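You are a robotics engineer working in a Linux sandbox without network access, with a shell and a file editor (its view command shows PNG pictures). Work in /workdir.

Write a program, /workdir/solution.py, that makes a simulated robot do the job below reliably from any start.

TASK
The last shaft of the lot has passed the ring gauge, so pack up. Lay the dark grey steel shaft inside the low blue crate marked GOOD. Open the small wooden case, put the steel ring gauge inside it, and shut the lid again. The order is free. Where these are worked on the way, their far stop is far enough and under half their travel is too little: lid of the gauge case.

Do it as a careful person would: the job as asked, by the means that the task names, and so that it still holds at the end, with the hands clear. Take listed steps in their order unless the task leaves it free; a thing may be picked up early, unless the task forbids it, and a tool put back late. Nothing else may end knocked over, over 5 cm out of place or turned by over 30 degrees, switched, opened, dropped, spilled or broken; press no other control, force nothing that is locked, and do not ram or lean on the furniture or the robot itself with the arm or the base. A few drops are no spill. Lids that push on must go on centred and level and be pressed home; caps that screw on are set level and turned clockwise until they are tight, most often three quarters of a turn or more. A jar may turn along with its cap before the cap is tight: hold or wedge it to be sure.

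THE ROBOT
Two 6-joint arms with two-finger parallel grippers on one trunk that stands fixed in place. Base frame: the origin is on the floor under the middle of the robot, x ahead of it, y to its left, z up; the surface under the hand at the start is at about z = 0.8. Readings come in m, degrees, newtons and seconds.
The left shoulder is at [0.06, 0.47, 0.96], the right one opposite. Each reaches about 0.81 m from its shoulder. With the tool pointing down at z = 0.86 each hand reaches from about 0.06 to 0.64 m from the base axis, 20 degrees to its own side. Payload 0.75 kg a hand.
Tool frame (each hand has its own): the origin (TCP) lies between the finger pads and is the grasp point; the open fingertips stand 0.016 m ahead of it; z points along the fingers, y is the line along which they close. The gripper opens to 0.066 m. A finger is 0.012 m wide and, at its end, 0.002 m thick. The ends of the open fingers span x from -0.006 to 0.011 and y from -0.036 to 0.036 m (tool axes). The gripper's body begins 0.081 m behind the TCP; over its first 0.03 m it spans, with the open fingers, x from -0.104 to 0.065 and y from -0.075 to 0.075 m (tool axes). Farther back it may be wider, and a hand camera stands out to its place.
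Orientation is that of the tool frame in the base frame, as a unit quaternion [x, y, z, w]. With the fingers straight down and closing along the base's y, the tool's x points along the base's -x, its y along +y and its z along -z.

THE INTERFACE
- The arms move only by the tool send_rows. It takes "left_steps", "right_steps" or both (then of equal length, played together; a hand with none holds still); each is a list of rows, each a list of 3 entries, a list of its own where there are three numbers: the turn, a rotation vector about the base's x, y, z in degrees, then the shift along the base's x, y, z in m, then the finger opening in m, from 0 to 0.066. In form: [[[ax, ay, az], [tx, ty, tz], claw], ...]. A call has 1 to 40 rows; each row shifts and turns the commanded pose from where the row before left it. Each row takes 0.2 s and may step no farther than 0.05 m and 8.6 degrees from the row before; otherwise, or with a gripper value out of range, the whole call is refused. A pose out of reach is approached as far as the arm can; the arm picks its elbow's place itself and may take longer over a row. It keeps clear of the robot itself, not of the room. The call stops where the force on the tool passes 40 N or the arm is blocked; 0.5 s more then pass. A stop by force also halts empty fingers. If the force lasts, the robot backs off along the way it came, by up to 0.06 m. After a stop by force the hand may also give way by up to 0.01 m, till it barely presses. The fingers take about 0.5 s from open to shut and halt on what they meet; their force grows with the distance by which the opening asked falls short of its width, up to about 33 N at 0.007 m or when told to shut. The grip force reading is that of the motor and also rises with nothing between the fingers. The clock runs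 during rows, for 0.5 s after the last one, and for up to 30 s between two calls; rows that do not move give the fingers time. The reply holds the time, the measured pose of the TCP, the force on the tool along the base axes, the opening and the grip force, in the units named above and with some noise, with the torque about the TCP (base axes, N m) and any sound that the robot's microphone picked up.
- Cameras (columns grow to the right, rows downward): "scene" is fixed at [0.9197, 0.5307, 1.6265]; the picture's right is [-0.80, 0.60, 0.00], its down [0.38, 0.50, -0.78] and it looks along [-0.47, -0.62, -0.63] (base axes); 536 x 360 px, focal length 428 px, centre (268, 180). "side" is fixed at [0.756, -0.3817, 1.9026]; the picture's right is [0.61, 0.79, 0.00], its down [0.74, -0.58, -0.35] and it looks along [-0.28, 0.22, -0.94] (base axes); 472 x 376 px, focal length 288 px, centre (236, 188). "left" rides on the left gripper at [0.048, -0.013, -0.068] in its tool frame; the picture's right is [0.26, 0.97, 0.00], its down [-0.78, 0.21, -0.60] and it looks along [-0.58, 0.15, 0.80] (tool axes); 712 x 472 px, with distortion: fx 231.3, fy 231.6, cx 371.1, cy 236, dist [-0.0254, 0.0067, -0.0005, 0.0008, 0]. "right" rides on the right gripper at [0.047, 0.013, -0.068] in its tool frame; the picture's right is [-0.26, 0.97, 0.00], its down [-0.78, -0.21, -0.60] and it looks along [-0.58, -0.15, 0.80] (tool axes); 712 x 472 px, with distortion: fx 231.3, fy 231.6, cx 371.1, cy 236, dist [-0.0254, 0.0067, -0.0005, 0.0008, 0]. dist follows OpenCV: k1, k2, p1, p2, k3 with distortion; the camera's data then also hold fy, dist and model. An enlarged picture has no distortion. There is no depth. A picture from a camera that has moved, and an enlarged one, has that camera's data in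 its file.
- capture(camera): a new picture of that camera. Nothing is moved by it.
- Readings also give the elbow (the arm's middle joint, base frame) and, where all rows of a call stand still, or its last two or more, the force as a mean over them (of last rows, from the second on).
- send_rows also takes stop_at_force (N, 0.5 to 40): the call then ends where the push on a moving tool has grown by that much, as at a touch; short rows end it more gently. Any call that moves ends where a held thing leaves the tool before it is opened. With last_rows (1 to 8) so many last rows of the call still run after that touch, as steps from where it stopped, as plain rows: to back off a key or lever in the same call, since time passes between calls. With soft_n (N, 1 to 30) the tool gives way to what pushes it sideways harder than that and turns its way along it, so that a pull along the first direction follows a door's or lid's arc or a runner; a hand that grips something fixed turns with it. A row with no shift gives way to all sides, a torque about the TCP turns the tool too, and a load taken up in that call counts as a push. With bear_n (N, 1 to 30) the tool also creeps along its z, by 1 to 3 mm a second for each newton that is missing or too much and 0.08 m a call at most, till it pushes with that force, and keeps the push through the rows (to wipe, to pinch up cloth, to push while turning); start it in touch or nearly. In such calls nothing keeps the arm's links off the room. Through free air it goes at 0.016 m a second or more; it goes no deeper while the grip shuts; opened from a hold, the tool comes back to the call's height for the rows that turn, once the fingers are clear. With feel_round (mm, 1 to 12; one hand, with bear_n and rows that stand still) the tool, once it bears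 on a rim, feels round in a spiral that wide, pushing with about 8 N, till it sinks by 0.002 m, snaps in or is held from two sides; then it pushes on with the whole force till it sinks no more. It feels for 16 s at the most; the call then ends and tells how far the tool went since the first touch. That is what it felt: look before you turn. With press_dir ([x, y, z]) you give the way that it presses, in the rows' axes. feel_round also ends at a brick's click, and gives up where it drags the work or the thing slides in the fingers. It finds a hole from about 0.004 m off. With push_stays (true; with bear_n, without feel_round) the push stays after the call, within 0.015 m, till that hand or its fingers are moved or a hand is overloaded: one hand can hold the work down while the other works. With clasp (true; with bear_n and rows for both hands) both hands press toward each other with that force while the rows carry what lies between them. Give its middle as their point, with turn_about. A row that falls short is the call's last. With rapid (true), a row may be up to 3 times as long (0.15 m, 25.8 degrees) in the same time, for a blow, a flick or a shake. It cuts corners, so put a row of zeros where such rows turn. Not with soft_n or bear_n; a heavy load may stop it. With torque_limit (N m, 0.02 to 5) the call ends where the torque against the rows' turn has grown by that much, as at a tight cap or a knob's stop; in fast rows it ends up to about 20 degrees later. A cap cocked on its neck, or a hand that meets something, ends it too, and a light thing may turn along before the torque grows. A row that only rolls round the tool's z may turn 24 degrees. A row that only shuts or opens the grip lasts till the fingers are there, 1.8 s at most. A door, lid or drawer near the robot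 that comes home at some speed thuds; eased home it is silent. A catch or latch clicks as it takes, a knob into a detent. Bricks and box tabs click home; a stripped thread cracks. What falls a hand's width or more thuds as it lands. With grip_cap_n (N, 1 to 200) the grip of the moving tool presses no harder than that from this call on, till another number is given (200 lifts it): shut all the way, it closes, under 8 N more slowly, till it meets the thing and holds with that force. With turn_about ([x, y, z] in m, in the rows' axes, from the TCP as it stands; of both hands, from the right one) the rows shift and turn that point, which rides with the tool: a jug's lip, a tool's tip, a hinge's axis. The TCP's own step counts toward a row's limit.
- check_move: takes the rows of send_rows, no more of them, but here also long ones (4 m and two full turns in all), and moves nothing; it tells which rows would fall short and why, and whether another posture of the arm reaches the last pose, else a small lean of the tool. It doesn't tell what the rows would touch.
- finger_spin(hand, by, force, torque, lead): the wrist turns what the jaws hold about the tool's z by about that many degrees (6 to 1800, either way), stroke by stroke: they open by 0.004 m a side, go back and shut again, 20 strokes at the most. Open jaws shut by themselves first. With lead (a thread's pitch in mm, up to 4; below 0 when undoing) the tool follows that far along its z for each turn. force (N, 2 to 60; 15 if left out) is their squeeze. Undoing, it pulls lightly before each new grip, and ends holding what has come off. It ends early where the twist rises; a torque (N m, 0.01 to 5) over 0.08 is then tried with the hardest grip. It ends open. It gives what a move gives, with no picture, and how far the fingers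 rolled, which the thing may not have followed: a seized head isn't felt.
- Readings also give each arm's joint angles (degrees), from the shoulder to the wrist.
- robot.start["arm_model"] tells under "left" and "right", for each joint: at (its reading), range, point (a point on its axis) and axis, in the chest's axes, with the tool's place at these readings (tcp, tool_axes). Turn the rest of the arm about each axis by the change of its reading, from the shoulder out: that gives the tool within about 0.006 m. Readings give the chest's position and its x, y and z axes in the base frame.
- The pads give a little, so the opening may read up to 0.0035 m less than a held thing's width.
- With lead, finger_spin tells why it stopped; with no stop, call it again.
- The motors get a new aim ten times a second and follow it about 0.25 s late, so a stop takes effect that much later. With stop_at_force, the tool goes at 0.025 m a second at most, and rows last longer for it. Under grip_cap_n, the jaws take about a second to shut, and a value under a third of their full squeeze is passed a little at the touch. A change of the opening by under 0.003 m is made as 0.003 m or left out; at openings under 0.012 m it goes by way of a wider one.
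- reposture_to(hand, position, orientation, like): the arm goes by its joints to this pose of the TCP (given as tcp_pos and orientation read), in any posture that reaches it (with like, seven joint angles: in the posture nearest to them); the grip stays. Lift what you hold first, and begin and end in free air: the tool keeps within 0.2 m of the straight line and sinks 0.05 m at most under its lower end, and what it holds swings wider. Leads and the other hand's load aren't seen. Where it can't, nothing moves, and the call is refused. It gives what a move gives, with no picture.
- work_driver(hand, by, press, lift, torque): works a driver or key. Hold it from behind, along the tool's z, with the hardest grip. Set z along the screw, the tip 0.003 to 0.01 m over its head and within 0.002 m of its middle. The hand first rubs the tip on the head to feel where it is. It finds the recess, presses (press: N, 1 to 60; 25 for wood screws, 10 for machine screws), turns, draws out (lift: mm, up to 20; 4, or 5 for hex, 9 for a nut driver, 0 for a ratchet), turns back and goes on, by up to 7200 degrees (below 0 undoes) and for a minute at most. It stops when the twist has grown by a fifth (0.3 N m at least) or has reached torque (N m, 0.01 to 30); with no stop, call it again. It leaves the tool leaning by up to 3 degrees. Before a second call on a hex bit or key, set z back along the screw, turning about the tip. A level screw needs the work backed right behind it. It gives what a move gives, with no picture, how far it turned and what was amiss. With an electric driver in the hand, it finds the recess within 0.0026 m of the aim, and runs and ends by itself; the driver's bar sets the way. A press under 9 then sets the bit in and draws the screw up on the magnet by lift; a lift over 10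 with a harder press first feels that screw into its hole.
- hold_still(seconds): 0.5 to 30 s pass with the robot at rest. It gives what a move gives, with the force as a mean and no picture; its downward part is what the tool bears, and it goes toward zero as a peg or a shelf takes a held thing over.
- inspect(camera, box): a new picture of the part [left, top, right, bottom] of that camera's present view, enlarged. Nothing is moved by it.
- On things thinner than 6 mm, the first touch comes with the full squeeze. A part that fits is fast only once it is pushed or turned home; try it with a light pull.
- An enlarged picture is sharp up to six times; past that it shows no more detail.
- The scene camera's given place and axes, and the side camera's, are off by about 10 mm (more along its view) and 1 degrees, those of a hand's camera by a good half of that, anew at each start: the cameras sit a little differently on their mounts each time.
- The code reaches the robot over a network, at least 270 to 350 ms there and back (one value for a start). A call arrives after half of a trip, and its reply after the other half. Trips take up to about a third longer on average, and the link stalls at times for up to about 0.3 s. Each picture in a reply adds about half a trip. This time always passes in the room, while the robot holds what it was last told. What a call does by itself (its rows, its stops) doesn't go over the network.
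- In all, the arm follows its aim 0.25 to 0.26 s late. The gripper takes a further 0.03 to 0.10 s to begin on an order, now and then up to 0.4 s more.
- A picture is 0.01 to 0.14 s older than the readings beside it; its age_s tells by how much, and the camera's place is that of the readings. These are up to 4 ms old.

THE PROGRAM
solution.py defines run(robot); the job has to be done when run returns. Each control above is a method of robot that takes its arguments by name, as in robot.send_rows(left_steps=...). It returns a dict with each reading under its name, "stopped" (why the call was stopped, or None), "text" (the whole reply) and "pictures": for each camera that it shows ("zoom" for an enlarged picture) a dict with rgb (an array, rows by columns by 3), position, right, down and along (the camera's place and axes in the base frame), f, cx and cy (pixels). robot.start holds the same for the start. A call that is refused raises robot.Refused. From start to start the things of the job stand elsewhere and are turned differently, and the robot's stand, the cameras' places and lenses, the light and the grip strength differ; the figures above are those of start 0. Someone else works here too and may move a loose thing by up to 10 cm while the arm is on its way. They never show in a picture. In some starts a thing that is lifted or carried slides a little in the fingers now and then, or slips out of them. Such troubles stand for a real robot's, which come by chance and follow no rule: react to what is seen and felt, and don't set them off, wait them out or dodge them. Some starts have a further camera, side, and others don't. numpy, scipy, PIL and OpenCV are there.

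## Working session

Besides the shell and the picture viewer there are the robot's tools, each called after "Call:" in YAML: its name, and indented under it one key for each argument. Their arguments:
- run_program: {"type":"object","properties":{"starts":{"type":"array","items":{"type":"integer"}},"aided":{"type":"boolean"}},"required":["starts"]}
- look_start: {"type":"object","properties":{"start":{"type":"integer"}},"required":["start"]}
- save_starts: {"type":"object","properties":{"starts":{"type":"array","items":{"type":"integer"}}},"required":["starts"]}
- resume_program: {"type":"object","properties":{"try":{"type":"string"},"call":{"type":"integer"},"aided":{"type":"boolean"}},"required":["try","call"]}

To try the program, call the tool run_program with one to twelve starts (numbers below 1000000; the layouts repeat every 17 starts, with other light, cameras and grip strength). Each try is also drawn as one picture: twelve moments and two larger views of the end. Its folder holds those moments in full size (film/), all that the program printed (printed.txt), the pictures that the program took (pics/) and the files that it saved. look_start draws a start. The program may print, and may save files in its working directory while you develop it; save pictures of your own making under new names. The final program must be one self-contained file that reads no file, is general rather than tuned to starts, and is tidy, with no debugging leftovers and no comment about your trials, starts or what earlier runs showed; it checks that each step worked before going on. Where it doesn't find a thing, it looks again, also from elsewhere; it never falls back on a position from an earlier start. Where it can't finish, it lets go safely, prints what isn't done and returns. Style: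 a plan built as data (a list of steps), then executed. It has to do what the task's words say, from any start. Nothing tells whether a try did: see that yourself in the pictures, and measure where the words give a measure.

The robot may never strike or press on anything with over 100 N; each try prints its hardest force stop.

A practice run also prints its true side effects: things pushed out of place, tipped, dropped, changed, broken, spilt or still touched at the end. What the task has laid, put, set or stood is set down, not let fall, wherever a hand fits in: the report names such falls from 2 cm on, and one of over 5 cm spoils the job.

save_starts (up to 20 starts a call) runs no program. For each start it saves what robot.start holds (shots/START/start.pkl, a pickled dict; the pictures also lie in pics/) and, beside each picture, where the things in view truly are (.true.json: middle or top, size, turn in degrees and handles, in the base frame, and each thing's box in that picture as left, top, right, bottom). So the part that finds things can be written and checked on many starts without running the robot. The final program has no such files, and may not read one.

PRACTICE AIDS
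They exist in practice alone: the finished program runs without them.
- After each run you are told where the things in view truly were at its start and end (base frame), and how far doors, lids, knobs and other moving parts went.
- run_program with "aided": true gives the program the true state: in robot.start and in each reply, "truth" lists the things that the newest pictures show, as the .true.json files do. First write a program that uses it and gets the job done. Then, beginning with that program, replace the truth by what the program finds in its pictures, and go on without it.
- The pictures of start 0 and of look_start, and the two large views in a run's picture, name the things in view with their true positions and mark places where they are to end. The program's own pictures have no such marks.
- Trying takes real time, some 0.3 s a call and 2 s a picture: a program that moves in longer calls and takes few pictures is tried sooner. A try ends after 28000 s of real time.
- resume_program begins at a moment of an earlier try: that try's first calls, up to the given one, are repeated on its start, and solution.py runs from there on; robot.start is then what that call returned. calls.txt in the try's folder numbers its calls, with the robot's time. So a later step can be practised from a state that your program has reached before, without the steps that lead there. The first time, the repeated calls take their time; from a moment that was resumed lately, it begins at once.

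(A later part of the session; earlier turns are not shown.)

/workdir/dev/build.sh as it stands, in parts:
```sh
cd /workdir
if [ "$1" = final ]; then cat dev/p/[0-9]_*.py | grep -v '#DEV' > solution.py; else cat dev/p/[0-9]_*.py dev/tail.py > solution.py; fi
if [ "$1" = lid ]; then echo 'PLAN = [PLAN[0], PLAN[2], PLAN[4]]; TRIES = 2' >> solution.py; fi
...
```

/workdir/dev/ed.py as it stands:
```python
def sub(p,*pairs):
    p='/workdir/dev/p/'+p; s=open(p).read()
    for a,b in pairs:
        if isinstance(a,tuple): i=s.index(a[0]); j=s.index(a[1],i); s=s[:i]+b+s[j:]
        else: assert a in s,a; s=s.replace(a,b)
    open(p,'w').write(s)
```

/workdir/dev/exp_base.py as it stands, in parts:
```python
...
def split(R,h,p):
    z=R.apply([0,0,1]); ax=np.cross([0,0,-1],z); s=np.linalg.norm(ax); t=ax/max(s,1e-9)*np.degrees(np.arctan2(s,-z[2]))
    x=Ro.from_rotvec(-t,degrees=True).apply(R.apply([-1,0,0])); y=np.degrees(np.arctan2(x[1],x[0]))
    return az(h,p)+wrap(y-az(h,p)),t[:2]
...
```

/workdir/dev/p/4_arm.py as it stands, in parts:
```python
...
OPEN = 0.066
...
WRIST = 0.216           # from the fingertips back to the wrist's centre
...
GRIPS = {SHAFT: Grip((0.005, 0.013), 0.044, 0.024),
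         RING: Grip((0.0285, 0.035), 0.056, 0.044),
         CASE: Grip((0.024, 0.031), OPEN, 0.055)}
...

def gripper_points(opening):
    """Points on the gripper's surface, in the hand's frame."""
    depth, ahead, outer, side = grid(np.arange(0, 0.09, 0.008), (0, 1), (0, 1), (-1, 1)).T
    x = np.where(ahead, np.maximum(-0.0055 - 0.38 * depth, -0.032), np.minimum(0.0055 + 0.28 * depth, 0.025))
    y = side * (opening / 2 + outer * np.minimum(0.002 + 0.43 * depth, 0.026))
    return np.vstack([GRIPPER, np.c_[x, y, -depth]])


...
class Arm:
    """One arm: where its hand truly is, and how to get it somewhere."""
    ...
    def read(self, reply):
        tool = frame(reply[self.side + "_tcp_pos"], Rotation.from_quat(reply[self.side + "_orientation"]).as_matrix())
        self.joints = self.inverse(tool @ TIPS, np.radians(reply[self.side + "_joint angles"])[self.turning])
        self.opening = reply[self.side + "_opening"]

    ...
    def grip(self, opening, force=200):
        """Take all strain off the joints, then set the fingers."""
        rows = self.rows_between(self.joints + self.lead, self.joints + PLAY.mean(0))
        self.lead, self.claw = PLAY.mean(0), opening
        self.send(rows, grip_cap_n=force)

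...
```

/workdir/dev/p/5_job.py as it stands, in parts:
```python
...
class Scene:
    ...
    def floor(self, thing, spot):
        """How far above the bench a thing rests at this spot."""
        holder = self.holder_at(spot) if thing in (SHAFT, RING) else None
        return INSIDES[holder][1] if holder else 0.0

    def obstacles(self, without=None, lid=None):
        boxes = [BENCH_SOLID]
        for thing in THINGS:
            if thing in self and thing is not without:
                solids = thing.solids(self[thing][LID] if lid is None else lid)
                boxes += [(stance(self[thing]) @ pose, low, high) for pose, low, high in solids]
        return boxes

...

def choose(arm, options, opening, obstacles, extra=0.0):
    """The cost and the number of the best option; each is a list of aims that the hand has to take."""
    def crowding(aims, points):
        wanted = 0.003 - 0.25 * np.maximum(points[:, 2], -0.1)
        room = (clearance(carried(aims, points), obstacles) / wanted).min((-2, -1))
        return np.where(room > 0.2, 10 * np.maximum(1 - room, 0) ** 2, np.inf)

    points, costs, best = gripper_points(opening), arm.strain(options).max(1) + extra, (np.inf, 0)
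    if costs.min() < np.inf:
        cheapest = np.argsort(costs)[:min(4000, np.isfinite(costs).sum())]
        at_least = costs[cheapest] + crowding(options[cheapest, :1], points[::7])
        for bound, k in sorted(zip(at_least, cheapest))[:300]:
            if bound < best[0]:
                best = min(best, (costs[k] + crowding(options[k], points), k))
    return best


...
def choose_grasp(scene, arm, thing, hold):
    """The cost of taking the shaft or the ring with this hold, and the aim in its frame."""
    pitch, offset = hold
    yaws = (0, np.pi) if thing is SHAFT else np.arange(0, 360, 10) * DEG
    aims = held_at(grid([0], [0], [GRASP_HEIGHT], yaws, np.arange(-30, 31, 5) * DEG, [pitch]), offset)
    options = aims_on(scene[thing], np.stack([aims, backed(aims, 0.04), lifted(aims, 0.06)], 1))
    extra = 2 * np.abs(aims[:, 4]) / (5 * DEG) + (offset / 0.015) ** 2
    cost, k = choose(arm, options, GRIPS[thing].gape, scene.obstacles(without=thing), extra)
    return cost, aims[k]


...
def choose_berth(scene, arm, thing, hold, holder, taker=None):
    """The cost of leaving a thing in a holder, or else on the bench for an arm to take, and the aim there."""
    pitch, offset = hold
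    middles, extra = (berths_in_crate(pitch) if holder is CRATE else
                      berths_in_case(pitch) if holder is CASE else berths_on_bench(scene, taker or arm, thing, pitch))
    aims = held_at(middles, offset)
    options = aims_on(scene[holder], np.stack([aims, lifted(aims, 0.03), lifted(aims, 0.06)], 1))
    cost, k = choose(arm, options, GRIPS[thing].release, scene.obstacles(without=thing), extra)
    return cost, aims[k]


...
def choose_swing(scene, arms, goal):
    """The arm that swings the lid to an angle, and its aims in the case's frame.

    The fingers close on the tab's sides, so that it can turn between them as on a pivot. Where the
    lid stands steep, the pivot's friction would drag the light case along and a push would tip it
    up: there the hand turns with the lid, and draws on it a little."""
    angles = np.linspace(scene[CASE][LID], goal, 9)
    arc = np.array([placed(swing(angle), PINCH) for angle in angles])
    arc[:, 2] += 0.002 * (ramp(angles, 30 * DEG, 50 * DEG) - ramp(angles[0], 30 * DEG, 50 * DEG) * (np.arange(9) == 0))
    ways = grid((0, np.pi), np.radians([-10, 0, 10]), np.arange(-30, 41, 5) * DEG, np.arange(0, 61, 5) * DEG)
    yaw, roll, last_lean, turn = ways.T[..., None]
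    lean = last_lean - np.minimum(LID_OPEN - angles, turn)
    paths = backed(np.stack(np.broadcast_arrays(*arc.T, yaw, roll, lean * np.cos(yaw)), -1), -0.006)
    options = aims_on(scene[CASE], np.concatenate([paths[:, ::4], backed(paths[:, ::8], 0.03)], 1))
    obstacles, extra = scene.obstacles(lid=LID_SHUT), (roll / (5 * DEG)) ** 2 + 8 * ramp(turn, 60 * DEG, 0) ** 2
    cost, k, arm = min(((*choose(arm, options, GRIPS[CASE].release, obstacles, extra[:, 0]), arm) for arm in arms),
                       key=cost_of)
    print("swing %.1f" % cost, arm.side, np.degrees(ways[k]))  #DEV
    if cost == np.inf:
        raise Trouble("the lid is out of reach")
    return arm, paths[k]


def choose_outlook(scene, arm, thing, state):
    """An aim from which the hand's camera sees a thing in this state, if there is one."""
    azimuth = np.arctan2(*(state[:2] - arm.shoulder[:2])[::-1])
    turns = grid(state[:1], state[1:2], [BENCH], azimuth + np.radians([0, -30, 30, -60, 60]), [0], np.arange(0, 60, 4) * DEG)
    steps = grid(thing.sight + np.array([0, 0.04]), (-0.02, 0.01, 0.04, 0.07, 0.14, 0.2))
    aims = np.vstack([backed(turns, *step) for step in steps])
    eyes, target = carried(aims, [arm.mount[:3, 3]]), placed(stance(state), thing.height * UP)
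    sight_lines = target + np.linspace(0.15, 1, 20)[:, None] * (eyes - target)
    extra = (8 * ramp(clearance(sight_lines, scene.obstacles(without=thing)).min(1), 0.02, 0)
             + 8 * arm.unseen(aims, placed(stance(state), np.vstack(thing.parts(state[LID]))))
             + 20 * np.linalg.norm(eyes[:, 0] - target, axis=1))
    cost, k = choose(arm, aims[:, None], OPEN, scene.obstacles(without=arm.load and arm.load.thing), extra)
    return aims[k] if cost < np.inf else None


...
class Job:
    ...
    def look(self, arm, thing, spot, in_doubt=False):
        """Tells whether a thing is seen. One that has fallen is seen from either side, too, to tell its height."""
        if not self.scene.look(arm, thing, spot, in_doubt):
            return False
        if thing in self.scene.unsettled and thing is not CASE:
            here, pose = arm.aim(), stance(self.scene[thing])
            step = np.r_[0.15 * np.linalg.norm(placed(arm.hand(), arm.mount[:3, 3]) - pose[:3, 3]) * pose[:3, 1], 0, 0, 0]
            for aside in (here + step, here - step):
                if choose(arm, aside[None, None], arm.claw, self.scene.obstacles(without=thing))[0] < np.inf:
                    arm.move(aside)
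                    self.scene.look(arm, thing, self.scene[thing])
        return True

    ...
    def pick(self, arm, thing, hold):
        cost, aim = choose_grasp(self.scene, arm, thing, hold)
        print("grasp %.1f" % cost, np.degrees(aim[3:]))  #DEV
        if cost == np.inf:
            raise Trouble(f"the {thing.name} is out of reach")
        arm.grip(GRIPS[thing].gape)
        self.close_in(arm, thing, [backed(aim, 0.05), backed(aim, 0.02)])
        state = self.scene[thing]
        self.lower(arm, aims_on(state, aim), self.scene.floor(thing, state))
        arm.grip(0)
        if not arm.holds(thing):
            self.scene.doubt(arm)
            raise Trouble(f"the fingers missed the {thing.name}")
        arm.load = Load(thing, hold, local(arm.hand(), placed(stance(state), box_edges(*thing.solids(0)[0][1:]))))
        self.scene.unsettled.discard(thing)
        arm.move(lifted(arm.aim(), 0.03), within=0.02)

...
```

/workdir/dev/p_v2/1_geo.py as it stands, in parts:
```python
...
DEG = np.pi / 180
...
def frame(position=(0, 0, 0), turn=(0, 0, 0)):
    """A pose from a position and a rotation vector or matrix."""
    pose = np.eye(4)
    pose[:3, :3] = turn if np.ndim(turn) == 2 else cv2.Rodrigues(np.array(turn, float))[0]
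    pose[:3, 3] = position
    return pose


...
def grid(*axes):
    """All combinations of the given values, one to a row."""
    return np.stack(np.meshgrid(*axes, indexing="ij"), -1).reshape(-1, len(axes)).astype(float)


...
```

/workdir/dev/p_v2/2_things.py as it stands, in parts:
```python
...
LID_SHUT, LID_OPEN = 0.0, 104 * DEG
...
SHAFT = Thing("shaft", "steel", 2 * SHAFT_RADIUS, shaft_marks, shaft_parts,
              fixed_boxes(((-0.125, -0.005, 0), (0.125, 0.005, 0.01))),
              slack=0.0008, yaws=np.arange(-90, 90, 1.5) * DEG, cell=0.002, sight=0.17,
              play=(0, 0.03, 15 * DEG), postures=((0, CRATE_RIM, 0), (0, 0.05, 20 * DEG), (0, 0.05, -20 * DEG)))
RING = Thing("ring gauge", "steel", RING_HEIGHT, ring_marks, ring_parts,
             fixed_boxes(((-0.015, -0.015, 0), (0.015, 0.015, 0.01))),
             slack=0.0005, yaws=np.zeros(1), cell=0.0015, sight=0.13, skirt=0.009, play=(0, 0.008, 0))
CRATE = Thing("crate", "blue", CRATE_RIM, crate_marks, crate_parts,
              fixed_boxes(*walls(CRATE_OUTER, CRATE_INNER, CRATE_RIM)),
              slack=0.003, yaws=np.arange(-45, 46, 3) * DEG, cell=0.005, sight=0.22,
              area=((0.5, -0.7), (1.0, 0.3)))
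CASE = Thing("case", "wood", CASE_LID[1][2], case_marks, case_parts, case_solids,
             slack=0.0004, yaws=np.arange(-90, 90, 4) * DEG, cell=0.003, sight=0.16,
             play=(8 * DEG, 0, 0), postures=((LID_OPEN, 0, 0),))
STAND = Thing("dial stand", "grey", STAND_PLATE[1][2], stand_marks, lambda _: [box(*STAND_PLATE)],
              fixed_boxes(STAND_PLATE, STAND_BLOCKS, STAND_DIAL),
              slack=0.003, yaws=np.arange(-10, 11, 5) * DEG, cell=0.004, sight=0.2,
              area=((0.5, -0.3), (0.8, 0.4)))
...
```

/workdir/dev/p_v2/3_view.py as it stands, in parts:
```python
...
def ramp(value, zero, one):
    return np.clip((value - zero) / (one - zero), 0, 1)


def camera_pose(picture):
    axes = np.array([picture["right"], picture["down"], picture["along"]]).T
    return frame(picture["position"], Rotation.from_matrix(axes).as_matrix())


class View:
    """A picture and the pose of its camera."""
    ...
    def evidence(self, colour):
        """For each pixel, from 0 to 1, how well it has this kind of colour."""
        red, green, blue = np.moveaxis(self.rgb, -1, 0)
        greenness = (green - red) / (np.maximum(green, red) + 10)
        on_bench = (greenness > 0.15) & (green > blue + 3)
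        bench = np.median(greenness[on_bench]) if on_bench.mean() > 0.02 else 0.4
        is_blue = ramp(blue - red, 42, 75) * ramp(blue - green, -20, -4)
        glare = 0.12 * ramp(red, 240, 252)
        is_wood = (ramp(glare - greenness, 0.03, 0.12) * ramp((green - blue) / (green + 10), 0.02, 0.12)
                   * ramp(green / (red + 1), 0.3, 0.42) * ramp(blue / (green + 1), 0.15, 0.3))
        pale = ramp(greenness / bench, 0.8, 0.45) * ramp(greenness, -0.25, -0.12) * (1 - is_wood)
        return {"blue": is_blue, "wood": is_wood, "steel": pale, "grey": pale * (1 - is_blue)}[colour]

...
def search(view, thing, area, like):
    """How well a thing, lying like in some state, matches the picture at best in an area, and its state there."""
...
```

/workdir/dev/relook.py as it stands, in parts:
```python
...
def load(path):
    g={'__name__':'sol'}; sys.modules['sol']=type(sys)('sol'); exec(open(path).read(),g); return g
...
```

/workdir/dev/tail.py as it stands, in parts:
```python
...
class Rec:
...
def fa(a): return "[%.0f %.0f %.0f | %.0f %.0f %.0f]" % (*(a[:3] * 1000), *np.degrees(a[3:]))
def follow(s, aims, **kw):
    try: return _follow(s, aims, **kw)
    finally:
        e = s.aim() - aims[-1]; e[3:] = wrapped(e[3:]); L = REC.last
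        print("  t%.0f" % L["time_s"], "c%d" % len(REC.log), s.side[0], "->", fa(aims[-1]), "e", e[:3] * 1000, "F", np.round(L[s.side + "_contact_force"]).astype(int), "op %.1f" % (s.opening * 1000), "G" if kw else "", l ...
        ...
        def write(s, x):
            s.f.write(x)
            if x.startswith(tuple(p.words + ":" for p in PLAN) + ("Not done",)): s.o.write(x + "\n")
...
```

```bash
cd /workdir; export OMP_NUM_THREADS=1 OPENBLAS_NUM_THREADS=1; cat > dev/t_search.py <<'E'
import sys,pickle,json,glob,time
exec(''.join(open(f).read() for f in sorted(glob.glob('/workdir/dev/p/[123]_*.py'))))
def truth(s):
    T={}
    for f in glob.glob(f'/workdir/shots/{s%17}/pics/*.true.json'):
        for t in json.load(open(f))['things']: T.setdefault(t['name'],{}).update(t)
    da=T['dial arm']['centre']
    return {SHAFT:T['dark steel shaft']['centre'][:2],RING:T['10 mm GO ring gauge']['centre'][:2],CASE:T['wooden gauge case']['centre'][:2],CRATE:T['crate for good shafts']['top'][:2],STAND:[da[0]+.022,da[1]+.004]}
S=[(s,lambda s=s:pickle.load(open(f'/workdir/shots/{s}/start.pkl','rb'))) for s in range(34)]
S+=[(int(r.split('start')[1]),lambda r=r:pickle.load(open(r+'/log.pkl','rb'))[0]) for r in sorted(glob.glob('/workdir/runs/019*')+glob.glob('/workdir/runs/02[01]*'))]
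for s,f in S[int(sys.argv[1])::int(sys.argv[2])]:
    d=f();T=truth(s);o=f'{s}'
    for cam in('scene','side'):
        v=View(d['pictures'][cam],camera_pose(d['pictures'][cam]))
        for th in(SHAFT,RING,CASE,STAND):
            sc,st=search(v,th,th.area,np.zeros(6));e=np.linalg.norm(st[:2]-T[th])*1000
            print(s,cam,th.name[:2],'%.2f %.0f'%(sc,e))
E
(python3 dev/t_search.py 0 2 > /tmp/sa0 & python3 dev/t_search.py 1 2 > /tmp/sa1; wait); sed -i 's/glare = 0.12 \* ramp(red, 240, 252)/glare = 0.15 * ramp(red, 215, 235)/' dev/p/3_view.py;  (python3 dev/t_search.py 0 2 > /tmp/sb0 & python3 dev/t_search.py 1 2 > /tmp/sb1; wait); paste <(cat /tmp/sa?) <(cat /tmp/sb?) | awk '{d=$9-$4; if (d>0.04||d<-0.04||$10>55||$5>55||$9<0.4) print}'
```

```text
0 scene ca 0.58 11	0 scene ca 0.90 17
4 scene ca 0.98 17	4 scene ca 0.93 14
4 scene di 0.39 17	4 scene di 0.39 17
10 side ri 0.98 29	10 side ri 0.94 31
16 scene ca 0.82 13	16 scene ca 0.87 13
16 side ca 0.88 7	16 side ca 0.94 7
22 side ri 1.00 6	22 side ri 0.94 7
24 side ri 0.91 14	24 side ri 0.85 14
26 side ri 0.70 4	26 side ri 0.64 4
30 side ri 0.92 18	30 side ri 0.87 19
32 scene sh 0.91 515	32 scene sh 0.91 515
32 scene ri 0.60 254	32 scene ri 0.61 254
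32 scene ca 0.60 15	32 scene ca 0.67 15
106 side sh 0.84 302	106 side sh 0.85 406
114 scene ri 0.74 48	114 scene ri 0.60 44
123456 side sh 0.82 21	123456 side sh 0.86 580
500003 side ri 0.62 264	500003 side ri 0.60 285
654321 scene ca 0.82 18	654321 scene ca 0.90 18
654321 side ca 0.84 15	654321 side ca 0.91 17
7 scene di 0.46 60	7 scene di 0.46 60
15 scene ca 0.82 23	15 scene ca 0.86 23
15 side ca 0.97 14	15 side ca 0.91 14
19 side ri 0.92 21	19 side ri 0.87 21
23 side sh 0.50 330	23 side sh 0.50 330
27 scene ri 0.55 361	27 scene ri 0.55 361
31 side sh 0.83 290	31 side sh 0.83 290
109 scene ca 0.89 23	109 scene ca 0.94 21
109 side ca 0.60 22	109 side ca 0.75 19
20411 scene ri 0.91 14	20411 scene ri 0.76 15
5032 side ca 0.88 15	5032 side ca 0.93 15
7027 scene ca 0.81 33	7027 scene ca 0.87 30
7027 side sh 0.70 544	7027 side sh 0.68 520Traceback (most recent call last):
  File "/workdir/dev/t_search.py", line 14, in <module>
    v=View(d['pictures'][cam],camera_pose(d['pictures'][cam]))
           ~~~~~~~~~~~~~^^^^^
KeyError: 'side'
Traceback (most recent call last):
  File "/workdir/dev/t_search.py", line 14, in <module>
    v=View(d['pictures'][cam],camera_pose(d['pictures'][cam]))
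           ~~~~~~~~~~~~~^^^^^
KeyError: 'side'
Traceback (most recent call last):
  File "/workdir/dev/t_search.py", line 14, in <module>
    v=View(d['pictures'][cam],camera_pose(d['pictures'][cam]))
           ~~~~~~~~~~~~~^^^^^
KeyError: 'side'
Traceback (most recent call last):
  File "/workdir/dev/t_search.py", line 14, in <module>
    v=View(d['pictures'][cam],camera_pose(d['pictures'][cam]))
           ~~~~~~~~~~~~~^^^^^
KeyError: 'side'
```

```bash
cd /workdir; export OMP_NUM_THREADS=1 OPENBLAS_NUM_THREADS=1; python3 - <<'E'
exec(open('/workdir/dev/ed.py').read())
sub('3_view.py',
(("        glare = 0.15","        pale = ramp"),'''        yellowness = (green - blue) / (green + 10)
        glare = 0.15 * ramp(red, 215, 235) * ramp(yellowness, 0.07, 0.12)   # overexposed wood is pale yellow
        is_wood = (ramp(glare - greenness, 0.03, 0.12) * ramp(yellowness, 0.02, 0.12)
                   * ramp(green / (red + 1), 0.3, 0.42) * ramp(blue / (green + 1), 0.15, 0.3))
'''))
sub('4_arm.py',
(('def gripper_points(opening):','    x = np.where(ahead'),'''def gripper_points(*openings):
    """Points on the gripper's surface at one or more openings, in the hand's frame."""
    opening, depth, ahead, outer, side = grid(openings, np.arange(0, 0.09, 0.008), (0, 1), (0, 1), (-1, 1)).T
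'''))
sub('5_job.py',
("def choose(arm, options, opening, obstacles, extra=0.0):","def choose(arm, options, openings, obstacles, extra=0.0):"),
("points, costs, best = gripper_points(opening),","points, costs, best = gripper_points(*openings),"),
("""    cost, k = choose(arm, options, GRIPS[thing].gape, scene.obstacles(without=thing), extra)
""","""    cost, k = choose(arm, options, (scene.gape(thing), GRIPS[thing].width[1]), scene.obstacles(without=thing), extra)
"""),
("choose(arm, options, GRIPS[thing].release,","choose(arm, options, [GRIPS[thing].release],"),
("choose(arm, options, GRIPS[CASE].release,","choose(arm, options, [GRIPS[CASE].release],"),
("choose(arm, aims[:, None], OPEN,","choose(arm, aims[:, None], [OPEN],"),
("aside[None, None], arm.claw,","aside[None, None], [arm.claw],"),
("arm.grip(GRIPS[thing].gape)","arm.grip(self.scene.gape(thing))"),
("    def obstacles(self, without",'''    def gape(self, thing):
        """How wide the fingers open to take a thing; there is less room in a holder."""
        return GRIPS[thing].release if self.floor(thing, self[thing]) else GRIPS[thing].gape

    def obstacles(self, without'''))
sub('2_things.py',("postures=((LID_OPEN, 0, 0),))","postures=((LID_OPEN, 0, 0), (75 * DEG, 0, 0), (40 * DEG, 0, 0)))"))
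s=open('dev/tail.py').read()
s=s.replace('''def follow(s, aims, **kw):
    try:''','''_rows = Arm.rows_between
def rows_between(s, a, b):
    j = np.degrees(b)
    if j[4] < 5 or abs(j[3]) > 105 or abs(j[5]) > 168: print("   WRIST", s.side, j[3:])
    return _rows(s, a, b)
Arm.rows_between = rows_between
def follow(s, aims, **kw):
    try:''')
open('dev/tail.py','w').write(s)
E
sed -i "s/for cam in('scene','side'):/for cam in [c for c in ('scene','side') if c in d['pictures']]:/" dev/t_search.py
(python3 dev/t_search.py 0 2 > /tmp/sb0 & python3 dev/t_search.py 1 2 > /tmp/sb1; wait); for i in 0 1; do paste /tmp/sa$i /tmp/sb$i | awk '{d=$9-$4; if (d>0.04||d<-0.04||$10>55||$5>55||$9<0.4) if (NF>5 || $5>55 || $4<0.6) print}'; done; bash dev/build.sh lid
```

```text
0 scene ca 0.58 11	0 scene ca 0.89 17
4 scene ca 0.98 17	4 scene ca 0.93 14
4 scene di 0.39 17	4 scene di 0.39 17
16 scene ca 0.82 13	16 scene ca 0.86 13
16 side ca 0.88 7	16 side ca 0.95 7
30 side ri 0.92 18	30 side ri 0.98 18
32 scene sh 0.91 515	32 scene sh 0.91 515
32 scene ri 0.60 254	32 scene ri 0.64 252
106 side sh 0.84 302	106 side sh 0.85 406
114 scene ri 0.74 48	114 scene ri 0.68 46
123456 side sh 0.82 21	123456 side sh 0.86 580
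500003 side ri 0.62 264	500003 side ri 0.65 264
654321 scene ca 0.82 18	654321 scene ca 0.90 18
654321 side ca 0.84 15	654321 side ca 0.91 17
3 scene ca 0.89 9	3 scene ca 0.93 12
7 scene di 0.46 60	7 scene di 0.46 60
15 scene ca 0.82 23	15 scene ca 0.86 23
15 side ca 0.97 14	15 side ca 0.91 14
23 side sh 0.50 330	23 side sh 0.50 330
27 scene ri 0.55 361	27 scene ri 0.60 361
31 side sh 0.83 290	31 side sh 0.83 290
109 scene ca 0.89 23	109 scene ca 0.96 21
109 side ca 0.60 22	109 side ca 0.75 19
20411 scene ri 0.91 14	20411 scene ri 0.99 16
5032 side ca 0.88 15	5032 side ca 0.95 15
7027 scene ca 0.81 33	7027 scene ca 0.86 30
7027 side sh 0.70 544	7027 side sh 0.68 520
1441 solution.py
```

Call:
run_program:
  starts: [209,219,22]
  aided: true

```text
start 209: the program ran to its end; ended at 107 s after 56 calls; force stops 0; side effects: none; picture: runs/023_start209/film.png
truly, at the start (base frame, m): dark steel shaft middle [0.329, -0.269, 0.805], turned 32.0 degrees; crate for good shafts top [0.73, -0.32, 0.814], turned -90.0 degrees; lid of the gauge case middle [0.434, 0.073, 0.824], turned to -0.0 degrees (shut 0.0, open 105.0); 10 mm GO ring gauge middle [0.353, -0.147, 0.805], turned -68.0 degrees; gauge case top [0.435, 0.073, 0.806], turned -136.0 degrees; wooden gauge case middle [0.435, 0.073, 0.81], turned -136.0 degrees; dial needle middle [0.564, 0.02, 0.931], turned to -0.1 degrees (shut 0.0, open 576.0); dial arm middle [0.588, 0.016, 0.925], turned to -0.0 degrees (shut 0.0, open 100.0); dial plunger middle [0.575, 0.02, 0.874], slid to -0.0 (shut 0.0, open 0.008)
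truly, at the end (base frame, m): dark steel shaft middle [0.329, -0.269, 0.805], turned 32.0 degrees; crate for good shafts top [0.73, -0.32, 0.814], turned -90.0 degrees; lid of the gauge case middle [0.438, 0.067, 0.824], turned to -0.0 degrees (shut 0.0, open 105.0); 10 mm GO ring gauge middle [0.353, -0.147, 0.805], turned -68.0 degrees; gauge case top [0.439, 0.066, 0.806], turned -136.0 degrees; dial needle middle [0.564, 0.02, 0.931], turned to -0.1 degrees (shut 0.0, open 576.0); wooden gauge case middle [0.439, 0.066, 0.81], turned -136.0 degrees; dial arm middle [0.588, 0.016, 0.925], turned to -0.0 degrees (shut 0.0, open 100.0); dial plunger middle [0.575, 0.02, 0.874], slid to -0.0 (shut 0.0, open 0.008); reject crate middle [0.62, -0.64, 0.837], turned -90.0 degrees; sliding jaw of the caliper middle [0.775, 0.096, 0.805], slid to 0.02 (shut 0.0, open 0.13); vernier caliper middle [0.765, 0.052, 0.804], turned -90.0 degrees
truly, parts that move: lid of the gauge case turns from 0 (shut) to 105 (open) degrees: -0 at the start, -0 to 101.5 on the way, -0 at the end; dial needle turns from 0 (shut) to 576 (open) degrees: -0.1 at the start, -0.1 to -0.1 on the way, -0.1 at the end; dial arm turns from 0 (shut) to 100 (open) degrees: -0 at the start, -0 to -0 on the way, -0 at the end; dial plunger slides from 0 (shut) to 8 (open) mm: -0 at the start, -0 to -0 on the way, -0 at the end; sliding jaw of the caliper slides from 0 (shut) to 130 (open) mm: 20 at the start, 20 to 20 on the way, 20 at the end

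start 219: the program ran to its end; ended at 105 s after 55 calls; force stops 0; side effects: none; picture: runs/023_start219/film.png
truly, at the start (base frame, m): dark steel shaft middle [0.395, -0.095, 0.805], turned -72.0 degrees; crate for good shafts top [0.73, -0.32, 0.814], turned -90.0 degrees; lid of the gauge case middle [0.453, 0.189, 0.824], turned to -0.0 degrees (shut 0.0, open 105.0); 10 mm GO ring gauge middle [0.309, -0.001, 0.805], turned 10.0 degrees; gauge case top [0.454, 0.189, 0.806], turned -124.0 degrees; dial needle middle [0.564, 0.02, 0.931], turned to -0.1 degrees (shut 0.0, open 576.0); wooden gauge case middle [0.454, 0.189, 0.81], turned -124.0 degrees; dial arm middle [0.588, 0.016, 0.925], turned to -0.0 degrees (shut 0.0, open 100.0); dial plunger middle [0.575, 0.02, 0.874], slid to -0.0 (shut 0.0, open 0.008)
truly, at the end (base frame, m): dark steel shaft middle [0.395, -0.095, 0.805], turned -72.0 degrees; crate for good shafts top [0.73, -0.32, 0.814], turned -90.0 degrees; lid of the gauge case middle [0.459, 0.188, 0.824], turned to -0.0 degrees (shut 0.0, open 105.0); 10 mm GO ring gauge middle [0.309, -0.001, 0.805], turned 10.0 degrees; gauge case top [0.459, 0.188, 0.806], turned -126.0 degrees; wooden gauge case middle [0.459, 0.188, 0.81], turned -126.0 degrees; dial needle middle [0.564, 0.02, 0.931], turned to -0.1 degrees (shut 0.0, open 576.0); dial arm middle [0.588, 0.016, 0.925], turned to -0.0 degrees (shut 0.0, open 100.0); dial plunger middle [0.575, 0.02, 0.874], slid to -0.0 (shut 0.0, open 0.008); sliding jaw of the caliper middle [0.775, 0.096, 0.805], slid to 0.02 (shut 0.0, open 0.13); steel shaft middle [0.651, 0.444, 0.805], turned -180.0 degrees; vernier caliper middle [0.765, 0.052, 0.804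], turned -90.0 degrees; steel shaft middle [0.659, 0.454, 0.805], turned -180.0 degrees; red-marked steel shaft middle [0.662, 0.465, 0.805], turned -180.0 degrees; steel shaft middle [0.647, 0.475, 0.805], turned 180.0 degrees; steel shaft middle [0.662, 0.486, 0.805], turned -180.0 degrees
truly, parts that move: lid of the gauge case turns from 0 (shut) to 105 (open) degrees: -0 at the start, -0 to 102.3 on the way, -0 at the end; dial needle turns from 0 (shut) to 576 (open) degrees: -0.1 at the start, -0.1 to -0.1 on the way, -0.1 at the end; dial arm turns from 0 (shut) to 100 (open) degrees: -0 at the start, -0 to -0 on the way, -0 at the end; dial plunger slides from 0 (shut) to 8 (open) mm: -0 at the start, -0 to -0 on the way, -0 at the end; right bench drawer slides from 0 (shut) to 340 (open) mm: 0 at the start, 0 to 0 on the way, 0 at the end; sliding jaw of the caliper slides from 0 (shut) to 130 (open) mm: 20 at the start, 20 to 20 on the way, 20 at the end

start 22: the program ran to its end; ended at 107 s after 57 calls; force stops 0; side effects: none; picture: runs/023_start22/film.png
truly, at the start (base frame, m): dark steel shaft middle [0.329, -0.269, 0.805], turned 32.0 degrees; crate for good shafts top [0.73, -0.32, 0.814], turned -90.0 degrees; lid of the gauge case middle [0.434, 0.073, 0.824], turned to -0.0 degrees (shut 0.0, open 105.0); 10 mm GO ring gauge middle [0.353, -0.147, 0.805], turned -68.0 degrees; gauge case top [0.435, 0.073, 0.806], turned -136.0 degrees; wooden gauge case middle [0.435, 0.073, 0.81], turned -136.0 degrees; dial needle middle [0.564, 0.02, 0.931], turned to -0.1 degrees (shut 0.0, open 576.0); dial arm middle [0.588, 0.016, 0.925], turned to -0.0 degrees (shut 0.0, open 100.0); dial plunger middle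 [0.575, 0.02, 0.874], slid to -0.0 (shut 0.0, open 0.008)
truly, at the end (base frame, m): dark steel shaft middle [0.329, -0.269, 0.805], turned 32.0 degrees; crate for good shafts top [0.73, -0.32, 0.814], turned -90.0 degrees; lid of the gauge case middle [0.437, 0.068, 0.824], turned to -0.0 degrees (shut 0.0, open 105.0); 10 mm GO ring gauge middle [0.353, -0.147, 0.805], turned -68.0 degrees; gauge case top [0.438, 0.067, 0.806], turned -134.0 degrees; wooden gauge case middle [0.438, 0.067, 0.81], turned -134.0 degrees; dial arm middle [0.588, 0.016, 0.925], turned to -0.0 degrees (shut 0.0, open 100.0); sliding jaw of the caliper middle [0.775, 0.096, 0.805], slid to 0.02 (shut 0.0, open 0.13); vernier caliper middle [0.765, 0.052, 0.804], turned -90.0 degrees; reject crate middle [0.62, -0.64, 0.837], turned -90.0 degrees; steel shaft middle [0.651, 0.444, 0.805], turned 180.0 degrees
truly, parts that move: lid of the gauge case turns from 0 (shut) to 105 (open) degrees: -0 at the start, -0 to 104.1 on the way, -0 at the end; dial needle turns from 0 (shut) to 576 (open) degrees: -0.1 at the start, -0.1 to -0.1 on the way, -0.1 at the end; dial arm turns from 0 (shut) to 100 (open) degrees: -0 at the start, -0 to -0 on the way, -0 at the end; dial plunger slides from 0 (shut) to 8 (open) mm: -0 at the start, -0 to -0 on the way, -0 at the end; right bench drawer slides from 0 (shut) to 340 (open) mm: 0 at the start, 0 to 0 on the way, 0 at the end; sliding jaw of the caliper slides from 0 (shut) to 130 (open) mm: 20 at the start, 20 to 20 on the way, 20 at the end
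```

```bash
cd /workdir; for r in runs/023_*; do echo $r; grep -h "swing\|WRIST\|!\|lid [0-9-]* *$\| lid [-0-9.]* $" $r/out.txt | cut -c1-170; done; cat runs/023_start209/out.txt | grep "^M#" | cut -c1-140
```

```text
runs/023_start209
swing 6.9 left [180.   0. -15.  15.]
  t48 c20 l -> [407 115 840 | 315 0 30] e [-0.6  0.9 -2.7] F [ -2   0 -11] op 27.9  case [434.  73. 810.] -136.0 lid 11.7 
  t50 c21 l -> [413 109 862 | 315 0 30] e [-0.6 -0.8 -0.5] F [ -1   3 -11] op 27.9  case [434.  73. 810.] -136.0 lid 25.7 
  t51 c22 l -> [422 100 882 | 315 0 30] e [1.  0.4 0.5] F [-4  2 -8] op 27.7  case [434.  74. 810.] -136.0 lid 40.2 
  t53 c23 l -> [434 88 898 | 315 0 30] e [-0.7 -0.5  0.6] F [-11  14  -2] op 27.7  case [432.  75. 810.] -135.0 lid 54.0 
  t54 c24 l -> [448 74 910 | 315 0 30] e [ 0.8 -0.  -0.9] F [-15  13  -3] op 27.7  case [433.  75. 810.] -136.0 lid 66.4 
  t56 c25 l -> [464 59 916 | 315 0 30] e [-0.6 -0.4 -0.9] F [-13  16  -4] op 27.7  case [433.  73. 811.] -136.0 lid 78.5 
  t57 c26 l -> [480 43 918 | 315 0 28] e [ 1.2  1.1 -0.1] F [-17  16  -5] op 27.7  case [438.  69. 811.] -136.0 lid 88.5 
  t59 c27 l -> [495 28 913 | 315 0 15] e [ 0.  -1.6 -0.9] F [-25  26  -7] op 27.7  case [439.  67. 810.] -136.0 lid 99.0 
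swing 6.7 left [180.   0. -15.  15.]
  t87 c44 l -> [479 43 918 | 315 0 30] e [ 0.   0.4 -3. ] F [ 17 -18   0] op 27.7  case [439.  67. 810.] -137.0 lid 89.9 
  t88 c45 l -> [464 58 916 | 315 0 30] e [ 0.  -1.2  0.5] F [ 18 -17  -1] op 27.7  case [431.  73. 811.] -137.0 lid 85.1 
  t90 c46 l -> [449 73 909 | 315 0 30] e [0.3 0.2 3.7] F [ 14 -16  -1] op 27.7  case [427.  80. 810.] -137.0 lid 76.5 
  t92 c47 l -> [436 86 898 | 315 0 30] e [ 1.6 -1.   8.7] F [ 13 -12   2] op 27.7  case [427.  80. 810.] -137.0 lid 66.1 
  t93 c48 l -> [424 98 882 | 315 0 30] e [-0.5  1.1  0.2] F [ 10 -11   1] op 27.7  case [435.  71. 833.] -137.0 lid 13.9 
  t94 c49 l -> [416 106 863 | 315 0 30] e [-1.3 -0.2 -0.7] F [ 3 -2  1] op 27.7  case [437.  67. 832.] -137.0 lid 0.0 
  t96 c50 l -> [410 112 843 | 315 0 30] e [ 0.   1.3 -3.5] F [ 3 -4  6] op 27.7  case [439.  67. 810.] -137.0 lid 14.8 
  t97 c51 l -> [407 115 821 | 315 0 30] e [-0.6 -0.4 -0.5] F [ 4 -2  6] op 27.7  case [439.  66. 810.] -136.0 lid 3.8 
runs/023_start219
swing 5.1 left [180.   0.  -5.  20.]
  t47 c19 l -> [418 212 840 | 323 0 25] e [ 0.1  1.1 -1.1] F [  0   2 -12] op 27.8  case [454. 190. 810.] -124.0 lid 12.9 
  t48 c20 l -> [425 207 862 | 323 0 25] e [-0.9  0.6 -0.8] F [  1   0 -11] op 27.8  case [453. 189. 810.] -124.0 lid 26.2 
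  t50 c21 l -> [435 200 881 | 323 0 25] e [ 0.7 -0.3  0.3] F [ -3   1 -11] op 27.8  case [453. 189. 810.] -125.0 lid 40.4 
  t51 c22 l -> [449 190 898 | 323 0 25] e [-0.1  0.3 -0.5] F [-12   8  -1] op 27.8  case [452. 189. 811.] -125.0 lid 53.2 
  t53 c23 l -> [464 178 909 | 323 0 25] e [0.9 0.1 0.4] F [-12  11  -3] op 27.8  case [451. 189. 811.] -125.0 lid 67.6 
  t54 c24 l -> [482 165 916 | 323 0 25] e [ 0.8 -1.6 -1.7] F [-13  11  -2] op 27.8  case [452. 187. 810.] -126.0 lid 78.6 
  t56 c25 l -> [500 152 917 | 323 0 18] e [-1.3  1.5 -0.2] F [-16  12  -4] op 27.6  case [456. 185. 811.] -125.0 lid 87.9 
  t58 c26 l -> [517 139 913 | 323 0 5] e [-0.4 -0.3  0.2] F [-23  17  -6] op 27.8  case [458. 183. 810.] -125.0 lid 99.1 
swing 5.3 left [180.   0.  -5.  25.]
  t86 c43 l -> [505 150 917 | 323 0 19] e [-2.9  2.2 -2.4] F [ 20 -13   0] op 27.6  case [457. 183. 812.] -125.0 lid 89.2 
  t87 c44 l -> [488 162 916 | 323 0 30] e [1.2 0.2 1.3] F [ 16 -12  -2] op 27.6  case [458. 183. 813.] -124.0 lid 80.8 
  t89 c45 l -> [471 175 910 | 323 0 30] e [ 1.  -0.2  2.2] F [ 16 -12  -2] op 27.6  case [442. 196. 811.] -125.0 lid 77.2 
  t90 c46 l -> [456 187 899 | 323 0 30] e [ 0.5 -1.2  6.4] F [ 11 -10   2] op 27.6  case [441. 196. 810.] -125.0 lid 65.5 
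  t92 c47 l -> [443 197 883 | 323 0 30] e [ 0.5 -0.8  2.4] F [10 -6  1] op 27.8  case [451. 190. 831.] -125.0 lid 17.6 
  t94 c48 l -> [432 204 864 | 323 0 30] e [ 0.5  2.4 -6.4] F [ 0 -1  8] op 27.6  case [460. 187. 810.] -125.0 lid 21.4 
  t95 c49 l -> [426 209 843 | 323 0 30] e [-0.4  0.1 -0.7] F [4 0 7] op 27.6  case [457. 186. 810.] -125.0 lid 11.6 
  t97 c50 l -> [422 212 821 | 323 0 30] e [ 0.3 -0.2  2.8] F [-1  1 12] op 27.6  case [457. 186. 810.] -125.0 lid -0.0 
runs/023_start22
swing 7.3 left [180.   0. -20.  10.]
  t49 c21 l -> [405 114 840 | 315 0 30] e [ 0.6 -0.3 -2.1] F [ -1   2 -12] op 28.1  case [437.  72. 810.] -135.0 lid 12.1 
  t50 c22 l -> [411 108 862 | 315 0 30] e [ 0.2  2.5 -0.3] F [ -3   1 -12] op 28.1  case [436.  75. 810.] -135.0 lid 26.4 
  t52 c23 l -> [420 99 882 | 315 0 30] e [ 0.3 -0.   1.9] F [-11  14  -2] op 28.1  case [434.  75. 810.] -135.0 lid 41.5 
  t53 c24 l -> [432 87 898 | 315 0 30] e [ 0.4 -0.8 -0.9] F [-14  14  -2] op 28.1  case [434.  73. 810.] -136.0 lid 53.6 
  t54 c25 l -> [447 73 910 | 315 0 30] e [-0.8  1.8 -1. ] F [-13  13  -4] op 28.1  case [435.  74. 811.] -135.0 lid 65.7 
  t56 c26 l -> [462 58 916 | 315 0 30] e [-0.5 -0.1 -0.1] F [-15  16  -4] op 27.7  case [435.  73. 811.] -135.0 lid 79.0 
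  t57 c27 l -> [478 42 918 | 315 0 30] e [-0.1 -0.1 -0.5] F [-17  16  -4] op 27.7  case [438.  70. 811.] -136.0 lid 89.4 
  t59 c28 l -> [494 27 914 | 315 0 20] e [ 1.5 -1.1 -0.6] F [-23  23  -6] op 27.7  case [442.  66. 810.] -135.0 lid 99.2 
swing 8.5 left [180.   0. -25.   5.]
  t88 c45 l -> [485 35 917 | 316 0 30] e [ 0.4 -0.3 -4.2] F [ 20 -19  -1] op 28.1  case [441.  66. 810.] -135.0 lid 92.9 
  t90 c46 l -> [469 51 917 | 316 0 30] e [-1.  -0.5  1.4] F [ 18 -18  -2] op 27.7  case [431.  75. 812.] -135.0 lid 90.3 
  t91 c47 l -> [453 66 911 | 316 0 30] e [ 0.2 -0.8  1.4] F [ 18 -16  -2] op 27.7  case [423.  84. 810.] -135.0 lid 81.1 
  t93 c48 l -> [438 81 901 | 316 0 30] e [-0.1 -0.7  6.8] F [ 12 -15   1] op 27.7  case [423.  84. 810.] -135.0 lid 68.7 
  t94 c49 l -> [426 93 885 | 316 0 30] e [ 0.3 -1.   4.1] F [ 12 -10   2] op 28.1  case [430.  76. 831.] -135.0 lid 21.0 
  t96 c50 l -> [416 102 865 | 316 0 30] e [0.7 0.6 1.8] F [ 1 -2  9] op 28.1  case [436.  71. 832.] -136.0 lid -0.0 
  t97 c51 l -> [409 109 844 | 316 0 30] e [-0.6  0.5 -4.2] F [ 5 -3  6] op 28.1  case [439.  69. 810.] -135.0 lid 10.0 
  t98 c52 l -> [406 111 821 | 316 0 30] e [ 0.2 -0.9  2.6] F [ 3 -1 12] op 27.7  case [439.  69. 810.] -135.0 lid -0.0 
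M#5_1 r crate free 1.00 at [ 727.9 -310.8] yaw 0.8 off [-2.1  9.2] 0.8 dz -3.7
M#5_2 r crate free 1.00 at [ 727.4 -313.1] yaw 0.7 off [-2.6  6.9] 0.7 dz -3.6
M#6_1 l case free 0.84 at [441.7  82.7] yaw -43.5 lid -0.0 off [6.7 9.7] -177.5 truelid -0.0 dz -2.2
M#6_2 l case free 0.84 at [435.6  76.3] yaw -44.2 lid -0.0 off [0.6 3.3] -178.2 truelid -0.0 dz -2.1
M#6_3 l case free 0.96 at [435.9  86. ] yaw 136.3 lid 0.0 off [ 0.9 13. ] 2.3 truelid -0.0 dz -2.2
M#6_4 l case free 0.96 at [434.   84.1] yaw 136.0 lid 0.0 off [-1.  11.1] 2.0 truelid -0.0 dz -2.2
M#7_1 l case stay 0.97 at [441.1  81.8] yaw 135.3 lid -0.0 off [6.1 8.8] 1.3 truelid -0.0 dz 0.2
M#8_1 l case stay 0.94 at [442.8  80.2] yaw 135.2 lid -0.0 off [7.8 7.2] 1.2 truelid -0.0 dz -0.4
M#9_1 l case stay 1.00 at [446.2  75.5] yaw 135.1 lid 101.3 off [7.2 8.5] 1.1 truelid 99.2 dz 0.5
M#10_1 l case stay 0.99 at [445.4  75.6] yaw 135.2 lid 101.4 off [6.4 8.6] 1.2 truelid 99.2 dz 0.3
M#11_1 l case stay 0.85 at [444.2  77.2] yaw 134.9 lid 101.0 off [ 5.2 10.2] 0.9 truelid 99.2 dz 1.4
M#12_1 l case stay 0.85 at [444.4  77.4] yaw 134.8 lid 100.6 off [ 5.4 10.4] 0.8 truelid 99.2 dz -0.4
M#13_1 l case stay 0.95 at [444.6  77.2] yaw 134.9 lid -1.0 off [ 5.6 11.2] 0.9 truelid -0.0 dz 0.2
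M#13_2 l case free 0.77 at [446.2  76.6] yaw 314.8 lid 0.3 off [ 7.2 10.6] -179.2 truelid -0.0 dz 1.9
```

```bash
cd /workdir; cat > dev/sw.py <<'E'
import sys,re,numpy as np
for r in sys.argv[1:]:
    cur=None; out=[]
    for l in open(r+'/out.txt'):
        if l.startswith('swing'): cur=[l.strip(),[]]; out.append(cur)
        m=re.search(r'case \[ ?([\d.]+) +([-\d.]+) +([\d.]+)\] ([-\d.]+) lid ([-\d.]+)',l)
        if m and cur: cur[1].append([float(x) for x in m.groups()])
    for name,rows in out:
        if rows:
            a=np.array(rows); print(r[5:],name,'| lid %.0f->%.0f'%(a[0,4],a[-1,4]),'drag %.0f'%np.linalg.norm(a[:,:2]-a[0,:2],axis=1).max(),'net %.0f'%np.linalg.norm(a[-1,:2]-a[0,:2]),'rise %.0f'%(a[:,2].max()-810))
E
python3 dev/sw.py runs/018_* runs/019_* runs/02[123]_* | sort -k8,8 | awk '{print}' | cut -c1-120 | sed 's/  */ /g' | sort -t']' -k1.1 | awk -F'[] []+' '{print $8, $0}' | sort -n | cut -c1-110
```

```text
5. 023_start22 swing 8.5 left [180. 0. -25. 5.] | lid 93->-0 drag 25 net 4 rise 22
10. 023_start22 swing 7.3 left [180. 0. -20. 10.] | lid 12->99 drag 8 net 8 rise 1
15. 023_start209 swing 6.7 left [180. 0. -15. 15.] | lid 90->4 drag 18 net 1 rise 23
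15. 023_start209 swing 6.9 left [180. 0. -15. 15.] | lid 12->99 drag 8 net 8 rise 1
20. 019_start113 swing 7.4 left [ 0. 0. 35. 20.] | lid 93->3 drag 10 net 1 rise 0
20. 023_start219 swing 5.1 left [180. 0. -5. 20.] | lid 13->99 drag 8 net 8 rise 1
25. 023_start219 swing 5.3 left [180. 0. -5. 25.] | lid 89->-0 drag 21 net 3 rise 21
30. 019_start113 swing 7.7 left [ 0. 0. 40. 30.] | lid 8->103 drag 5 net 2 rise 2
30. 019_start117 swing 4.0 left [180. 0. -5. 30.] | lid 12->102 drag 2 net 1 rise 1
30. 019_start117 swing 4.0 left [180. 0. -5. 30.] | lid 95->3 drag 14 net 3 rise 4
30. 021_start209 swing 6.1 left [180. 0. -20. 30.] | lid 92->0 drag 21 net 6 rise 4
30. 022_start209 swing 6.0 left [180. 0. -20. 30.] | lid 12->78 drag 4 net 4 rise 2
40. 019_start109 swing 1.8 left [ 0. 0. 20. 40.] | lid 10->105 drag 5 net 4 rise 3
40. 019_start114 swing 2.7 left [180. 0. 20. 40.] | lid 91->2 drag 7 net 4 rise 1
40. 019_start114 swing 3.2 left [180. 0. 20. 40.] | lid 9->104 drag 6 net 5 rise 3
40. 019_start118 swing 2.2 left [ 0. 0. 15. 40.] | lid 12->105 drag 4 net 3 rise 1
40. 019_start81 swing 2.8 left [ 0. 0. 30. 40.] | lid 93->3 drag 5 net 3 rise 2
40. 019_start81 swing 3.0 left [ 0. 0. 30. 40.] | lid 11->104 drag 2 net 1 rise 1
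40. 021_start205 swing 2.0 left [ 0. 0. 25. 40.] | lid 94->5 drag 6 net 1 rise 2
40. 021_start206 swing 2.7 left [ 0. 0. 30. 40.] | lid 93->7 drag 3 net 3 rise 2
40. 021_start206 swing 3.9 left [ 0. 0. 35. 40.] | lid 15->105 drag 13 net 13 rise 5
40. 021_start209 swing 6.0 left [180. 0. -15. 40.] | lid 10->81 drag 9 net 9 rise 5
40. 022_start206 swing 3.9 left [ 0. 0. 35. 40.] | lid 9->103 drag 6 net 3 rise 0
40. 022_start206 swing 4.2 left [ 0. 0. 35. 40.] | lid 93->4 drag 4 net 4 rise 0
40. 022_start207 swing 2.4 left [180. 0. 10. 40.] | lid 93->2 drag 2 net 0 rise 1
50. 019_start106 swing 1.3 left [ 0. 0. 25. 50.] | lid 12->103 drag 2 net 2 rise 1
50. 019_start106 swing 1.4 left [ 0. 0. 25. 50.] | lid 93->2 drag 4 net 3 rise 2
50. 019_start109 swing 1.4 left [ 0. 0. 30. 50.] | lid 92->6 drag 7 net 7 rise 0
50. 019_start111 swing 2.9 left [ 0. 0. 10. 50.] | lid 13->105 drag 6 net 1 rise 3
50. 019_start111 swing 2.9 left [ 0. 0. 10. 50.] | lid 95->4 drag 6 net 2 rise 2
50. 019_start118 swing 1.9 left [180. 0. 20. 50.] | lid 92->4 drag 6 net 1 rise 2
50. 021_start204 swing 1.4 left [180. 0. 25. 50.] | lid 94->2 drag 2 net 1 rise 2
50. 021_start204 swing 1.5 left [ 0. 0. 25. 50.] | lid 11->105 drag 5 net 5 rise 1
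50. 021_start205 swing 2.2 left [ 0. 0. 30. 50.] | lid 11->103 drag 2 net 2 rise 2
50. 021_start207 swing 1.5 left [ 0. 0. 25. 50.] | lid 13->105 drag 3 net 1 rise 1
50. 021_start207 swing 1.8 left [180. 0. 20. 50.] | lid 93->2 drag 4 net 4 rise 2
50. 021_start208 swing 1.3 left [ 0. 0. 25. 50.] | lid 12->105 drag 4 net 1 rise 2
50. 021_start208 swing 1.4 left [ 0. 0. 25. 50.] | lid 94->4 drag 8 net 4 rise 3
50. 022_start205 swing 1.7 left [ 0. 0. 30. 50.] | lid 91->3 drag 3 net 1 rise 1
50. 022_start205 swing 2.1 left [ 0. 0. 30. 50.] | lid 10->103 drag 4 net 3 rise 1
50. 022_start207 swing 1.5 left [ 0. 0. 25. 50.] | lid 12->104 drag 2 net 0 rise 1
50. 022_start208 swing 1.3 left [ 0. 0. 25. 50.] | lid 11->105 drag 5 net 3 rise 1
50. 022_start208 swing 1.4 left [ 0. 0. 25. 50.] | lid 94->5 drag 5 net 1 rise 2
60. 021_start209 swing 3.1 left [180. 0. -20. 60.] | lid 82->104 drag 3 net 3 rise 2
```

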